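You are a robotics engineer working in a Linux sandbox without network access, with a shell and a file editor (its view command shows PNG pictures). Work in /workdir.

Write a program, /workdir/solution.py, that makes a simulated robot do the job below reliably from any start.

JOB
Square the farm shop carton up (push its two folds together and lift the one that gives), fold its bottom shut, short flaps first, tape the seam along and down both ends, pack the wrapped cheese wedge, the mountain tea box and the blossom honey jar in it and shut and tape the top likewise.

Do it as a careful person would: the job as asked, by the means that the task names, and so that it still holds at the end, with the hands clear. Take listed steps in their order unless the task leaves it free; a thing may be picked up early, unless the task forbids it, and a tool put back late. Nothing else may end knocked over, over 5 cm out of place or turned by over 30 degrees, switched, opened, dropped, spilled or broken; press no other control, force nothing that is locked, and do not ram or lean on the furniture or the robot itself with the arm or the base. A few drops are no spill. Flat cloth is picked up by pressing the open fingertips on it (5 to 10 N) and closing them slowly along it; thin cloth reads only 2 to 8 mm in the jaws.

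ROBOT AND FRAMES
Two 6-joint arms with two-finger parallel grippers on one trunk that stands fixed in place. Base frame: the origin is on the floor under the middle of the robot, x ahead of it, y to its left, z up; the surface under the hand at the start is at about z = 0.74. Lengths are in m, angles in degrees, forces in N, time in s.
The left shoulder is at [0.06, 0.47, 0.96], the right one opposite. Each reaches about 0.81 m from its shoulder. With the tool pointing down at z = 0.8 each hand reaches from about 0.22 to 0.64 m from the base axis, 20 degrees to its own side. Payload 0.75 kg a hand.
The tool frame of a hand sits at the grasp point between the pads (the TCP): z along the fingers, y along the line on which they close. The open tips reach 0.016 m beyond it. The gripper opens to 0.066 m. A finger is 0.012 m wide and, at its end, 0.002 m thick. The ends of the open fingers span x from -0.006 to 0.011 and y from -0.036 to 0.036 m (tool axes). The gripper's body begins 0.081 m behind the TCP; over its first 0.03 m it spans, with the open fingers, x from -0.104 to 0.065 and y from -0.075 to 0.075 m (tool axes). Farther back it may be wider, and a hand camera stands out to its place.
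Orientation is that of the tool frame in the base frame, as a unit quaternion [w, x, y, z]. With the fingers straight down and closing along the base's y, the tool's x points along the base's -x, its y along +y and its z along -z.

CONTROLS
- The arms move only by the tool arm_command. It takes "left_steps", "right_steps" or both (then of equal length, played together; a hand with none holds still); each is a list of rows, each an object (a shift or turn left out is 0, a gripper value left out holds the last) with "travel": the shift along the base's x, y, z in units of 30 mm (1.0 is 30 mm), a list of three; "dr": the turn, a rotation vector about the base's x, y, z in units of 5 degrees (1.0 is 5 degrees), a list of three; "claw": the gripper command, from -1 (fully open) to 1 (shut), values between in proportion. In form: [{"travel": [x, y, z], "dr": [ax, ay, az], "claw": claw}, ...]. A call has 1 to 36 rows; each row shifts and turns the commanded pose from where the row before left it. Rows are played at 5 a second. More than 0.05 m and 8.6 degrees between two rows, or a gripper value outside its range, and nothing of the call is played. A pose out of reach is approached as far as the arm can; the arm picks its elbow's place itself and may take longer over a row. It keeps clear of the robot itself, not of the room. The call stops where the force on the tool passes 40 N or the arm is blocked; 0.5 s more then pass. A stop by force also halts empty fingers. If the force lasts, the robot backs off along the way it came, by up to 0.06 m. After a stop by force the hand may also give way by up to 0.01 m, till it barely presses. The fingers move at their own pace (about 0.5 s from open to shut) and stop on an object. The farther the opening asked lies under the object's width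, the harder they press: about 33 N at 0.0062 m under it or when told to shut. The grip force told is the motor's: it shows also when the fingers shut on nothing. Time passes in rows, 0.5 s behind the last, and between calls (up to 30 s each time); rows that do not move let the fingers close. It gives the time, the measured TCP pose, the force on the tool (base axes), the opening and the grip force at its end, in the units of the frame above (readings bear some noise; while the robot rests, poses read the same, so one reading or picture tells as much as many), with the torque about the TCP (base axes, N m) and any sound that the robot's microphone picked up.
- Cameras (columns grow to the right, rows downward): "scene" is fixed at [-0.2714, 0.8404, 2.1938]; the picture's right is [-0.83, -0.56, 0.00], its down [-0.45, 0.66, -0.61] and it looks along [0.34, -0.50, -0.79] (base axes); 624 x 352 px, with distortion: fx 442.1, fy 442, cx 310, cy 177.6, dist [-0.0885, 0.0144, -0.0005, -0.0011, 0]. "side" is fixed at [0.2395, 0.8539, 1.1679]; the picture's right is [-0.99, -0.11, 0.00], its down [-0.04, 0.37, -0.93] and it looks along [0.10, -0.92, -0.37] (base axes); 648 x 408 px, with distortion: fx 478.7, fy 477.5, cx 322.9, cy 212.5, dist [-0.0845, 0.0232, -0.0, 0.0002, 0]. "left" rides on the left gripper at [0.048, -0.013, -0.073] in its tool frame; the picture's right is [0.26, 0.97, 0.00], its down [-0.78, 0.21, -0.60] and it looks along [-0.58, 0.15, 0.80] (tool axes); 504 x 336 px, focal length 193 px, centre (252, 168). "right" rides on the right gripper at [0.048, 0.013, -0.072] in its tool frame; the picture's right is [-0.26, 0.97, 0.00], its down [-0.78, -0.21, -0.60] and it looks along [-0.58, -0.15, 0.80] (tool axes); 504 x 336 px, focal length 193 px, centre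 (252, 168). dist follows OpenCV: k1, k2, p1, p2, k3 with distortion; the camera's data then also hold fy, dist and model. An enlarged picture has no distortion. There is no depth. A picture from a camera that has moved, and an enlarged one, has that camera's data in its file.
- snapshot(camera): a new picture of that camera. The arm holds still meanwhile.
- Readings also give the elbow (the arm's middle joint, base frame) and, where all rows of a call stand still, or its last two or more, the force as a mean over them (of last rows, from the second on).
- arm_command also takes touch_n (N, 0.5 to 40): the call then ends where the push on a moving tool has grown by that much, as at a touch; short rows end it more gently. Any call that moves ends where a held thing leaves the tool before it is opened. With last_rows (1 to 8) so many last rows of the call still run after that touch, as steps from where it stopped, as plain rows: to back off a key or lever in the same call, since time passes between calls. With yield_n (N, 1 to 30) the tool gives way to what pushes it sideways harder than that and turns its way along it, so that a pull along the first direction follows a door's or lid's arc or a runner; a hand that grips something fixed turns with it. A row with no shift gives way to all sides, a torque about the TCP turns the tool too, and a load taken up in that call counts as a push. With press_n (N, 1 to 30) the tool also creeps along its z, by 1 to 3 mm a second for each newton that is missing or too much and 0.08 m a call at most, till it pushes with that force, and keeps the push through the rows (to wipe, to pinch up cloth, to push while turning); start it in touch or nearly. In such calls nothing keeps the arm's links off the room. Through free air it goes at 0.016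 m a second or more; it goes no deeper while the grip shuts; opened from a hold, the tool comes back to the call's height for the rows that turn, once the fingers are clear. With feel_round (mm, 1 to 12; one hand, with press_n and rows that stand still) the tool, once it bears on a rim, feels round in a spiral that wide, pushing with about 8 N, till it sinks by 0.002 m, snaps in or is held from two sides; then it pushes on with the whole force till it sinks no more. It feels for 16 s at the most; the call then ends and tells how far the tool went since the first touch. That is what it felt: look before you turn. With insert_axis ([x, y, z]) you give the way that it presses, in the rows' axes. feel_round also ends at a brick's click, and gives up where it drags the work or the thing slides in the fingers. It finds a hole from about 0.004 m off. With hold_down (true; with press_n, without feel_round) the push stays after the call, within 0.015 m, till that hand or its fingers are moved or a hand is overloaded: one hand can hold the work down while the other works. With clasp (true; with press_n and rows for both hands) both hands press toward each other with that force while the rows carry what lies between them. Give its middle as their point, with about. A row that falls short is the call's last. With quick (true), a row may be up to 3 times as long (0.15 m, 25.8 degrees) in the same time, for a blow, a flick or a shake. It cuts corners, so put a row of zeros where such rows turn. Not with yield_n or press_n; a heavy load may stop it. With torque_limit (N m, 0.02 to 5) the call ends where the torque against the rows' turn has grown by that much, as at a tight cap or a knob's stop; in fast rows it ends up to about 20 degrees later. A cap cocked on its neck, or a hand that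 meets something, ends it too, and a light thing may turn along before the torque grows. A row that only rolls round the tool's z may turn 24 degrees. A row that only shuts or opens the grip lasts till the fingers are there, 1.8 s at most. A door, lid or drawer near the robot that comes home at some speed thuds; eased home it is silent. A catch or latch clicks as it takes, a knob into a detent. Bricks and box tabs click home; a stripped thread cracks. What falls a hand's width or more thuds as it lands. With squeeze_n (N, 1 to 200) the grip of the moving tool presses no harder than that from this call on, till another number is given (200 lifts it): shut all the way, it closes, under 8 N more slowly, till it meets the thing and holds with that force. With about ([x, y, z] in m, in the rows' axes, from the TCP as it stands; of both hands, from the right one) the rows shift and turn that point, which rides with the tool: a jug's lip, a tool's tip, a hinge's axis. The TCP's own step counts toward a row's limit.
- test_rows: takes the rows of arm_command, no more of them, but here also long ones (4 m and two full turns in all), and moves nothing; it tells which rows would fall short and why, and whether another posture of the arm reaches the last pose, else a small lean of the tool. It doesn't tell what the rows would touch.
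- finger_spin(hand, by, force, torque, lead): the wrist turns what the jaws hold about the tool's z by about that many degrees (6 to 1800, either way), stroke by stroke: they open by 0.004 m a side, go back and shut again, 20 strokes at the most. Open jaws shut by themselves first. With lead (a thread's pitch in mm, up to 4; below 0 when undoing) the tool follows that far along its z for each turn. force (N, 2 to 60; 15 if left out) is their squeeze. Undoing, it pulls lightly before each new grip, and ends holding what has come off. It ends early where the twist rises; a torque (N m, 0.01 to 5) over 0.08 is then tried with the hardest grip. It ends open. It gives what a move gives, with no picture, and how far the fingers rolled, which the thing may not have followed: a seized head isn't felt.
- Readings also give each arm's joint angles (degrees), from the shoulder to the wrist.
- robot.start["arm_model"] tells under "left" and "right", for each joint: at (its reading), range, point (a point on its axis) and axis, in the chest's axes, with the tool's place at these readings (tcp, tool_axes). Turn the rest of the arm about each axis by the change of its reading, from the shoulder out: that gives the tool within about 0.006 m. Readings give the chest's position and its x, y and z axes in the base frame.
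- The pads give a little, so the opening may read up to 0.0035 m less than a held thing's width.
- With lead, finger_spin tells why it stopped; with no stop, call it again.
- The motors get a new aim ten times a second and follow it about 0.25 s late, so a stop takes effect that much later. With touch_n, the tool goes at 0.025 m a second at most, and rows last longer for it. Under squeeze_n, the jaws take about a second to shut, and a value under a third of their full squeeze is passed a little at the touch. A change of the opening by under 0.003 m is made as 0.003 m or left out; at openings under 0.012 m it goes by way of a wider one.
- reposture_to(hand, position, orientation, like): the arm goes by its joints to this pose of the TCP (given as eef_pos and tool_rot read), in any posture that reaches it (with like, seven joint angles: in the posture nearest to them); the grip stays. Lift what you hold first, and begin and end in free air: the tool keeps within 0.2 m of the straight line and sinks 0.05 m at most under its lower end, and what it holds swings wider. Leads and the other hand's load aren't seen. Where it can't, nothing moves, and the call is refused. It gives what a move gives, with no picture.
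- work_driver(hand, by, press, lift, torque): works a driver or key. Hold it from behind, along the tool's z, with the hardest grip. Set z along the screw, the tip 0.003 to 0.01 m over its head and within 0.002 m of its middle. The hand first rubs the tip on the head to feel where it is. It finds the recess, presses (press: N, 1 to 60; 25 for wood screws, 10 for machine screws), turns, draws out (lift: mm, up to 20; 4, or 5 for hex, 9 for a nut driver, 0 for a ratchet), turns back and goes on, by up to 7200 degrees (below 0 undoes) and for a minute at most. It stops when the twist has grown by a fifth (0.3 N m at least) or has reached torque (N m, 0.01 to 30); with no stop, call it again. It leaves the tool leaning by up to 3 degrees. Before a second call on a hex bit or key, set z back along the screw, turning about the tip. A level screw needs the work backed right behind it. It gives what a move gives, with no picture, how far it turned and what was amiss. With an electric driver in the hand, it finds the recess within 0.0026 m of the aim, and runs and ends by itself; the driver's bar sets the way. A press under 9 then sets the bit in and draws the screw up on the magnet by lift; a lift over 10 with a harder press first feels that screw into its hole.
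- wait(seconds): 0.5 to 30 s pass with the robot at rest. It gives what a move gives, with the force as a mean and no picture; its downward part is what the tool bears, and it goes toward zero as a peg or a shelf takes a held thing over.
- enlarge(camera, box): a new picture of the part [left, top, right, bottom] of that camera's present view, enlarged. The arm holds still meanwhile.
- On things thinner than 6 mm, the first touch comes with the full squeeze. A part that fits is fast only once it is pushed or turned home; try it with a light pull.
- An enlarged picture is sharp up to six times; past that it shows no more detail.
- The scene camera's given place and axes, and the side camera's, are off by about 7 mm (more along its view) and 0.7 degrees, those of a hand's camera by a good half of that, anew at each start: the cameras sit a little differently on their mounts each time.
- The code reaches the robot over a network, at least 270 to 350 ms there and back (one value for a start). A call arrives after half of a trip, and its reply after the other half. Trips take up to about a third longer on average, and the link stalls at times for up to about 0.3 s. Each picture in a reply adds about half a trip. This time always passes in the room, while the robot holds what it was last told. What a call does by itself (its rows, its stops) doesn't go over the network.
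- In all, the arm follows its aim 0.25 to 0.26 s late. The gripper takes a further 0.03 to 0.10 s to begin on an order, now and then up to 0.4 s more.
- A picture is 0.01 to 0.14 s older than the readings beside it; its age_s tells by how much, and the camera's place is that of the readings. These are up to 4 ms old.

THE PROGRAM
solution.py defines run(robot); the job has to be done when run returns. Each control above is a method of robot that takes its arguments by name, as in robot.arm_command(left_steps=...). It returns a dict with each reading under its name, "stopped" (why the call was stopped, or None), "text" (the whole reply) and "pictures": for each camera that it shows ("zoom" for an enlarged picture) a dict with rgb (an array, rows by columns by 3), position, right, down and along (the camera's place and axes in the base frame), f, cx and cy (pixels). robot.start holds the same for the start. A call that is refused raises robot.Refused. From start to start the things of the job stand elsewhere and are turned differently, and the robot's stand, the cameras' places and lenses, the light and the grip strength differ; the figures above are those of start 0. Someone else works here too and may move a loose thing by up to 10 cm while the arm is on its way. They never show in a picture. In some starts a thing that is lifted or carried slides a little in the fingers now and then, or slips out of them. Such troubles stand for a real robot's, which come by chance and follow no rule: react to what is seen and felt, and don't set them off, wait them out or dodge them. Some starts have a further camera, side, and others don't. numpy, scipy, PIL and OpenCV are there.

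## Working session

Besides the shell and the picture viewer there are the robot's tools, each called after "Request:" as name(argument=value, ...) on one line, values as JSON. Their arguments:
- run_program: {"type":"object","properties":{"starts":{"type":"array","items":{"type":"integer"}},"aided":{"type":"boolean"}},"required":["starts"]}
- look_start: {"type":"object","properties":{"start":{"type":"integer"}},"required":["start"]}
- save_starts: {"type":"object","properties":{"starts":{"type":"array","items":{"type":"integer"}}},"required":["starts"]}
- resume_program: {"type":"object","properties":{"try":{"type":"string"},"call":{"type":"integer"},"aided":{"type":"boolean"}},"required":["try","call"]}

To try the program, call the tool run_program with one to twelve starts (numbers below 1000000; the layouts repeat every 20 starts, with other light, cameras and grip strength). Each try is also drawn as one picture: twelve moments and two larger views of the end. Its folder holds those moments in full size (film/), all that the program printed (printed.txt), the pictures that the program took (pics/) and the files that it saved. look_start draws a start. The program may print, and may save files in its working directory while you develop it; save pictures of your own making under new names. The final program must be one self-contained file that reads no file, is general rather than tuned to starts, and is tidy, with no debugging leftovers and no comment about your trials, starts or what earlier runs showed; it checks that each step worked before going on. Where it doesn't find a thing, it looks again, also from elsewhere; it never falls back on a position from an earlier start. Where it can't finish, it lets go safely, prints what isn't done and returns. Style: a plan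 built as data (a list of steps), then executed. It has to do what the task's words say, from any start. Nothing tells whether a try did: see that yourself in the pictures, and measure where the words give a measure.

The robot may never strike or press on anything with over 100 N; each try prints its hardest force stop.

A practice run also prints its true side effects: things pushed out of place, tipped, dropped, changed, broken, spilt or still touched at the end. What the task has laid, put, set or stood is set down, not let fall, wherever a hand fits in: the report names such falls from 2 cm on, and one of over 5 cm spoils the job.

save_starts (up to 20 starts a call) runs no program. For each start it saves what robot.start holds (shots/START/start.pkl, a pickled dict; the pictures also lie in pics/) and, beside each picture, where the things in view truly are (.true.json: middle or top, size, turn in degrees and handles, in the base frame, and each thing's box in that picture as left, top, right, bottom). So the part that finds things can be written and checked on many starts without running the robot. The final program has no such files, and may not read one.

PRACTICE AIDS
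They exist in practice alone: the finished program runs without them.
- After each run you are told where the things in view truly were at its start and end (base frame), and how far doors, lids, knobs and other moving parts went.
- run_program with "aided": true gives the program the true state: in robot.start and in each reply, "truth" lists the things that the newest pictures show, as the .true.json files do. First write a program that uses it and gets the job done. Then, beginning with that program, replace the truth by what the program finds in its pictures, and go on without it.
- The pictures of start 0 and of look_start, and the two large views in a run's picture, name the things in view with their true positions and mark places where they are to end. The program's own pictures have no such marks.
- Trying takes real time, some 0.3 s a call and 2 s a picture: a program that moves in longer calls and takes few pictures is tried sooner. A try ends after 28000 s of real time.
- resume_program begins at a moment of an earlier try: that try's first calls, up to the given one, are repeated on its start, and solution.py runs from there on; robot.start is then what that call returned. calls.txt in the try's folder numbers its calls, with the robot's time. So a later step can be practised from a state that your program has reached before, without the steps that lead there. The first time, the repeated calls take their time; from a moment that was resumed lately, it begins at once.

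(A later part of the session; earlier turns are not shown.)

```bash
cd /workdir; ls; ls src; wc -l src/*.py
```

```text
build.py
cal1.py
cal2.py
clr.py
dev.py
dry.py
dry2.py
grid.py
kp.py
lg.sh
lst.py
lst2.py
mk.py
mos.py
pics
plot.py
reach.py
runs
shots
solution.py
src
st.sh
start0
sub.py
t1.py
t10.py
t11.py
t12.py
t13.py
t14.py
t15.py
t16.py
t17.py
t18.py
t19.py
t2.py
t20.py
t21.py
t3.py
t4.py
t5.py
t6.py
t7.py
t8.py
t9.py
tl.sh
tp.sh
v
vd.py
x
a_geom.py
b_arms.py
c_vision.py
d1_find.py
d2_goods.py
d3_carton.py
d4_flaps.py
d5_tape.py
e_plan.py
z_dev.py
  209 src/a_geom.py
  211 src/b_arms.py
  367 src/c_vision.py
  125 src/d1_find.py
  189 src/d2_goods.py
  204 src/d3_carton.py
  171 src/d4_flaps.py
  285 src/d5_tape.py
   80 src/e_plan.py
  133 src/z_dev.py
 1974 total
```

```bash
cd /workdir; cat src/a_geom.py src/b_arms.py
```

```text
"""Squares, tapes, packs and closes the farm shop carton with a two-armed robot.

The robot calibrates its arms on the flat carton, finds every thing by fitting a model's outline
to the pictures of its hand cameras, and works through PLAN, checking each step as it goes.
Lengths are in metres, angles in degrees, forces in newtons.
"""
import itertools
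import re
from dataclasses import dataclass, field, replace
from functools import partial

import cv2
import numpy as np
from scipy.ndimage import binary_fill_holes, map_coordinates
from scipy.optimize import least_squares
from scipy.spatial import ConvexHull
from scipy.spatial.transform import Rotation


class Failed(Exception):
    """A step could not be done, or its check showed that it had not worked."""


# ---------------------------------------------------------------------------------------------
# Geometry
# ---------------------------------------------------------------------------------------------

X, Y, Z = np.eye(3)
DOWN = np.diag([-1.0, 1.0, -1.0])       # fingers straight down, closing along y
TABLE = 0.74
SIDES = {"left": 1, "right": -1}


def vec(*values):
    return np.array(values, float)


def sin(angle):
    return np.sin(np.radians(angle))


def cos(angle):
    return np.cos(np.radians(angle))


def norm(v):
    return float(np.linalg.norm(v))


def wrap(angle, period=360):
    return (angle + period / 2) % period - period / 2


def heading(v):
    return float(np.degrees(np.arctan2(v[1], v[0])))


def rx(angle):
    c, s = cos(angle), sin(angle)
    return np.array([[1, 0, 0], [0, c, -s], [0, s, c]])


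def ry(angle):
    c, s = cos(angle), sin(angle)
    return np.array([[c, 0, s], [0, 1, 0], [-s, 0, c]])


def rz(angle):
    c, s = cos(angle), sin(angle)
    return np.array([[c, -s, 0], [s, c, 0], [0, 0, 1]])


def turn(rotation_vector):
    return cv2.Rodrigues(np.radians(np.asarray(rotation_vector, float)))[0]


def turn_of(matrix):
    return np.degrees(Rotation.from_matrix(matrix).as_rotvec())


def leaning(toward, tilt, yaw):
    """A hand turned by yaw whose fingers lean from the vertical by tilt, toward a heading."""
    return turn(tilt * vec(sin(toward), -cos(toward), 0)) @ rz(yaw) @ DOWN


def block(xs, ys, zs):
    return np.array(list(itertools.product(xs, ys, zs)), float)


def rounded(xs, ys, zs, radius):
    """A block with rounded edges."""
    ball = block((-1, 0, 1), (-1, 0, 1), (-1, 0, 1))
    ball = ball[ball.any(1)]
    cores = block(*((low + radius, high - radius) for low, high in (xs, ys, zs)))
    points = (cores[:, None] + radius * ball / np.linalg.norm(ball, axis=1, keepdims=True)).reshape(-1, 3)
    return points[ConvexHull(points).vertices]


def drum(x, y, radius, zs, corners=24):
    angles = np.arange(corners) * 360 / corners
    return np.array([[x + radius * cos(a), y + radius * sin(a), z] for z in zs for a in angles])


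@dataclass(frozen=True)
class Pose:
    """A pose of a tool; as a waypoint it may also set the opening and a force to push with."""
    p: np.ndarray
    R: np.ndarray
    opening: float = None
    push: np.ndarray = field(default_factory=lambda: np.zeros(3))

    def __add__(self, shift):
        return replace(self, p=self.p + shift)

    def __matmul__(self, inner):
        return replace(inner, p=self.place(inner.p), R=self.R @ inner.R)

    def but(self, **changes):
        return replace(self, **changes)

    def place(self, points):
        return np.asarray(points) @ self.R.T + self.p

    def back(self, distance):
        return self + self.R[:, 2] * -distance

    @property
    def inverted(self):
        return Pose(-self.p @ self.R, self.R.T)


# ---------------------------------------------------------------------------------------------
# The arms' kinematics and the shape of a hand
# ---------------------------------------------------------------------------------------------

SHOULDER = {"left": vec(0.06, 0.47, 0.96), "right": vec(0.06, -0.47, 0.96)}
JOINT_SIGN = {"left": vec(-1, 1, 1, -1, 1, -1), "right": np.ones(6)}
UPPER_ARM, FOREARM, HAND = vec(0.0596, 0, 0.3), 0.3, 0.1997
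EASY_RANGE = vec((-120, 120), (-40, 66), (28, 146), (-160, 160), (13, 112), (-162, 162))
STRETCH = 0.6                           # the farthest that a wrist gets from its shoulder
WIDE = 0.066
TIP = vec(0.0025, 0, 0.016)             # midway between the two fingertips
HAND_POINTS = np.concatenate([
    block([-0.003, 0.008], [-0.035, 0.035], [0.016]),                   # fingertips
    block([-0.012, 0.016], [-0.044, 0.044], [-0.006]),
    block([-0.024, 0.024], [-0.059, 0, 0.059], [-0.04]),                # knuckles
    block([-0.03, 0.03], [-0.076, -0.038, 0, 0.038, 0.076], [-0.078]),  # rail
    block([-0.115, -0.07], [-0.022, 0.022], [-0.1, -0.143]),            # camera bracket
    block([-0.035, 0.035], [-0.035, 0.035], [-0.14, -0.2])])            # wrist


def chain(side, q):
    """The tool's pose, and a point on each joint's axis with that axis, for joint angles q."""
    base = rz(q[0])
    upper = base @ ry(q[1])
    fore = upper @ ry(q[2] - 90)
    rolled = fore @ rx(q[3])
    hand = rolled @ ry(q[4])
    shoulder = SHOULDER[side]
    elbow = shoulder + upper @ UPPER_ARM
    wrist = elbow + fore[:, 0] * FOREARM
    pose = Pose(wrist + hand[:, 0] * HAND, hand @ rx(q[5]) @ ry(90))
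    points = np.array([shoulder, shoulder, elbow, wrist, wrist, wrist])
    return pose, points, np.array([Z, base[:, 1], base[:, 1], fore[:, 0], rolled[:, 1], hand[:, 0]])


def forward(side, q):
    return chain(side, q)[0]


def inverse(side, pose):
    """The joint angles for a pose, with the elbow up and the wrist bent down; None if too far."""
    w = pose.p - pose.R[:, 2] * HAND - SHOULDER[side]
    out, upper = np.hypot(w[0], w[1]), norm(UPPER_ARM)
    spread = (upper ** 2 + w @ w - FOREARM ** 2) / (2 * upper * norm(w))
    if spread > 1:
        return None
    slant = np.degrees(np.arctan2(out, w[2]) - np.arccos(spread))
    q1, q2 = heading(w), slant - heading(UPPER_ARM[[2, 0]])
    pitch = heading([out - upper * sin(slant), upper * cos(slant) - w[2]])
    m = (rz(q1) @ ry(pitch)).T @ pose.R @ ry(-90)
    q5 = np.degrees(np.arccos(np.clip(m[0, 0], -1, 1)))
    return vec(q1, q2, pitch + 90 - q2, heading([-m[2, 0], m[1, 0]]), q5, heading([m[0, 2], m[0, 1]]))


def reachable(side, *poses):
    """Whether the arm takes these poses with room to spare in every joint."""
    joints = [inverse(side, pose) for pose in poses]
    return all(q is not None and (q > EASY_RANGE[:, 0]).all() and (q < EASY_RANGE[:, 1]).all()
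               for q in joints)


def tips_at(point, R, spot=TIP, **more):
    """The pose that puts a spot of the hand, by default between the fingertips, on a point."""
    return Pose(np.asarray(point, float) - R @ spot, R, **more)


def lowest(pose):
    return pose.place(HAND_POINTS)[:, 2].min()


def raised(side, pose, height):
    """The pose lifted till no part of the hand is below a height, and drawn in to stay in reach."""
    pose = pose + Z * max(0, height - lowest(pose))
    outward = (pose.back(HAND).p - SHOULDER[side]) * (1, 1, 0)
    rise = pose.back(HAND).p[2] - SHOULDER[side][2]
    return pose + outward * min(0, np.sqrt(max(STRETCH ** 2 - rise ** 2, 0)) / norm(outward) - 1)


# ---------------------------------------------------------------------------------------------
# Moving the arms
# ---------------------------------------------------------------------------------------------

JOINT_PLAY = vec(0.16, 0.56, 0.48, 0.19, 0.24, 0.18)    # degrees by which a joint trails its order
JOINT_SAG = vec(0, 0.09, 0.07, 0.5, 0.4, 1.0)           # degrees per N m of the arm's own weight
JOINT_GIVE = vec(0.45, 0.2, 0.2, 0.6, 0.55, 0.8)        # degrees per N m of a load or a push
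ROWS_PER_CALL = 36

# An arm's errors: its joints' offsets, its base's tilt and shift, its camera's turn and shift.
OFFSETS, BASE_TILT, BASE_SHIFT = slice(0, 6), slice(6, 8), slice(8, 11)
CAMERA_TURN, CAMERA_SHIFT = slice(11, 14), slice(14, 17)
ERROR_SPREAD = np.r_[2, 0.5, 0.5, 3, 3, 3, [0.25] * 2, [0.003] * 3, [0.35] * 3, [0.003] * 3]


def true_pose(side, joints, errors):
    tool, tilt = forward(side, joints + errors[OFFSETS]), turn([*errors[BASE_TILT], 0])
    return Pose(SHOULDER[side] + errors[BASE_SHIFT] + tilt @ (tool.p - SHOULDER[side]), tilt @ tool.R)


def true_joints(side, pose, errors):
    back = turn([*errors[BASE_TILT], 0]).T
    return inverse(side, Pose(SHOULDER[side] + back @ (pose.p - SHOULDER[side] - errors[BASE_SHIFT]),
                              back @ pose.R))


def joint_torques(side, q, forces):
    """The torque on each joint from (point, force, number of joints that carry it) entries."""
    _, points, axes = chain(side, q)
    torques = np.zeros(6)
    for point, force, carried_by in forces:
        torques[:carried_by] += (axes * np.cross(point - points, force)).sum(1)[:carried_by]
    return torques


def own_weight(side, q):
    pose, (shoulder, _, elbow, wrist, _, _), _ = chain(side, q)
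    masses = [(0.3 * shoulder + 0.7 * elbow, 0.8, 2), (0.65 * elbow + 0.35 * wrist, 0.32, 3),
              (0.2 * elbow + 0.8 * wrist, 0.41, 4), (pose.place([0, 0, -0.16]), 0.12, 5),
              (pose.place([-0.02, 0, -0.09]), 0.6, 6)]
    return joint_torques(side, q, [(at, -9.81 * mass * Z, n) for at, mass, n in masses])


class Arm:
    """One arm: turns true poses into orders, allowing for its joints' offsets, play and give."""

    def __init__(self, side, start):
        self.side = side
        self.errors = np.zeros_like(ERROR_SPREAD)
        self.load = (0.0, TIP)          # mass in the hand, and where it acts
        self.contact = TIP              # where pushes act
        self.take_reading(start)
        self.restart()
        self.order = forward(side, self.joints - JOINT_SAG * own_weight(side, self.joints))
        self.camera = mounting(self, start["pictures"][side])

    def take_reading(self, reply):
        side = self.side
        w, x, y, z = reply[side + "_tool_rot"]
        self.read = Pose(vec(*reply[side + "_eef_pos"]), Rotation.from_quat([x, y, z, w]).as_matrix())
        self.joints = np.delete(vec(*reply[side + "_joint angles"]), 2) * JOINT_SIGN[side]
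        self.opening = reply[side + "_grip_width"]

    def restart(self):
        """After a stop the robot takes the pose that it has reached as its order."""
        self.order, self.aim = self.read, self.pose
        self.drag, self.trim = np.zeros(6), np.zeros(6)

    @property
    def pose(self):
        return true_pose(self.side, self.joints, self.errors)

    @property
    def lag(self):
        """How far the tool is from where it was sent."""
        return self.pose.p - self.aim.p

    def correct(self, share):
        error = np.r_[self.lag, turn_of(self.pose.R @ self.aim.R.T)]
        if norm(error[:3]) < 0.04:
            self.trim -= share * error

    def row_to(self, target):
        """The row that takes the tool to a nearby true pose."""
        side = self.side
        before, q = true_joints(side, self.aim, self.errors), true_joints(side, target, self.errors)
        if q is None:
            raise Failed(f"a pose is out of the {side} arm's reach")
        if before is not None:
            self.drag = np.clip(self.drag + wrap(q - before) / 0.3, -1, 1)
        mass, middle = self.load
        effort = joint_torques(side, q, [(target.place(self.contact), target.push, 6),
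                                         (target.place(middle), 9.81 * mass * Z, 6)])
        wanted = forward(side, q - self.errors[OFFSETS] + JOINT_PLAY * self.drag
                         - JOINT_SAG * own_weight(side, q) + JOINT_GIVE * effort)
        shift = wanted.p + self.trim[:3] - self.order.p
        spin = turn_of(turn(self.trim[3:]) @ wanted.R @ self.order.R.T)
        shift *= min(1, 0.049 / (norm(shift) + 1e-9))
        spin *= min(1, 8.5 / (norm(spin) + 1e-9))
        self.order, self.aim = Pose(self.order.p + shift, turn(spin) @ self.order.R), target
        row = {"travel": (shift / 0.03).tolist(), "dr": (spin / 5).tolist()}
        if target.opening is not None:
            row["claw"] = claw(target.opening)
        return row


def mounting(arm, picture):
    """The pose of a hand's camera in its tool frame."""
    tool = forward(arm.side, arm.joints)
    axes = Rotation.from_matrix(np.array([picture[key] for key in ("right", "down", "along")]).T)
    return Pose(tool.R.T @ (picture["position"] - tool.p), tool.R.T @ axes.as_matrix())


def claw(opening):
    return float(np.clip(1 - 2 * opening / WIDE, -1, 1))


def between(a, b, share):
    return Pose(a.p + (b.p - a.p) * share, turn(turn_of(b.R @ a.R.T) * share) @ a.R, b.opening,
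                a.push + (b.push - a.push) * share)


class Rig:
    """Both arms and the robot's controls."""

    def __init__(self, robot):
        self.robot = robot
        self.arms = {side: Arm(side, robot.start) for side in SIDES}
        self.heard = ""

    def __getitem__(self, side):
        return self.arms[side]

    def send(self, control, **arguments):
        """Calls a control; returns whether it ran to its end."""
        try:
            reply = getattr(self.robot, control)(**arguments)
        except self.robot.Refused as refusal:
            raise Failed(f"the robot refused a call: {refusal}")
        for arm in self.arms.values():
            arm.take_reading(reply)
        self.heard += reply["text"].partition("heard")[2].partition("\n")[0]
        return not reply["stopped"] and "out of reach" not in reply["text"]

    def move(self, *ways, step=0.03, swing=7, rest=0, free=0.5, must=True):
        """Moves in straight lines through waypoints, each a dict of poses by side.

        step and swing limit each row, and rest adds rows that stand still. free is the share of
        the remaining error that later moves make up for: 0 where a hand touches something.
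        Returns whether the move ran to its end; with must, a stop is a failure.
        """
        last = {side: self[side].aim for way in ways for side in way}
        rows = []
        for way in ways:
            count = max(1, *(int(np.ceil(max(norm(pose.p - last[side].p) / step,
                                             norm(turn_of(pose.R @ last[side].R.T)) / swing) - 1e-6))
                             for side, pose in way.items()))
            rows += [{side: between(last[side], way.get(side, last[side]), k / count) for side in last}
                     for k in range(1, count + 1)]
            last.update(way)
        if any(true_joints(side, pose, self[side].errors) is None for row in rows for side, pose in row.items()):
            raise Failed("a move leads out of the arms' reach")
        rows += [last] * rest
        for first in range(0, len(rows), ROWS_PER_CALL):
            steps = {side + "_steps": [self[side].row_to(row[side])
                                       for row in rows[first:first + ROWS_PER_CALL]] for side in last}
            if not self.send("arm_command", **steps):
                for side in last:
                    self[side].restart()
                if must:
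                    raise Failed("an arm was stopped on its way")
                return False
        for side in last:
            self[side].correct(free)
        return True

    def travel(self, targets, above=0.0, free=0.5):
        """Swings by the joints to far poses, with the hands no lower than at either end of the way.

        Each hand first rises to the height `above`, and comes down from there at the end.
        """
        starts = {side: self[side].aim for side in targets}
        high = [{side: raised(side, pose, above) for side, pose in end.items()} for end in (starts, targets)]
        ends = {side: [inverse(side, end[side]) for end in high] for side in targets}
        if any(q is None for pair in ends.values() for q in pair):
            raise Failed("a pose is out of the arms' reach")
        count = int(max(np.abs(b - a).max() for a, b in ends.values()) / 5) + 1
        ways = [{side: pose.but(opening=None, push=np.zeros(3)) for side, pose in high[0].items()}]
        for k in range(1, count + 1):
            ways.append({})
            for side, (a, b) in ends.items():
                pose = forward(side, a + (b - a) * k / count)
                floor = min(lowest(end[side]) for end in high)
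                ways[-1][side] = raised(side, pose.but(opening=targets[side].opening), floor)
        ways += [{side: between(high[1][side], pose, k / 10) for side, pose in targets.items()}
                 for k in range(1, 10) if any(high[1][side].p[2] > pose.p[2] + 0.1 for side, pose in targets.items())]
        self.move(*ways, targets, step=0.03, swing=8, rest=2, free=free)

    def grip(self, side, opening, squeeze=200):
        """Sets the opening, waits for the fingers and returns the opening that they reached."""
        rows = [{"claw": claw(opening)}] + [{}] * (2 if opening else 6)
        self.send("arm_command", **{side + "_steps": rows}, squeeze_n=squeeze)
        return self[side].opening

    def wait(self, seconds):
        self.send("wait", seconds=seconds)

    def look(self, side):
        return View(self[side], self.robot.snapshot(camera=side)["pictures"][side])
```

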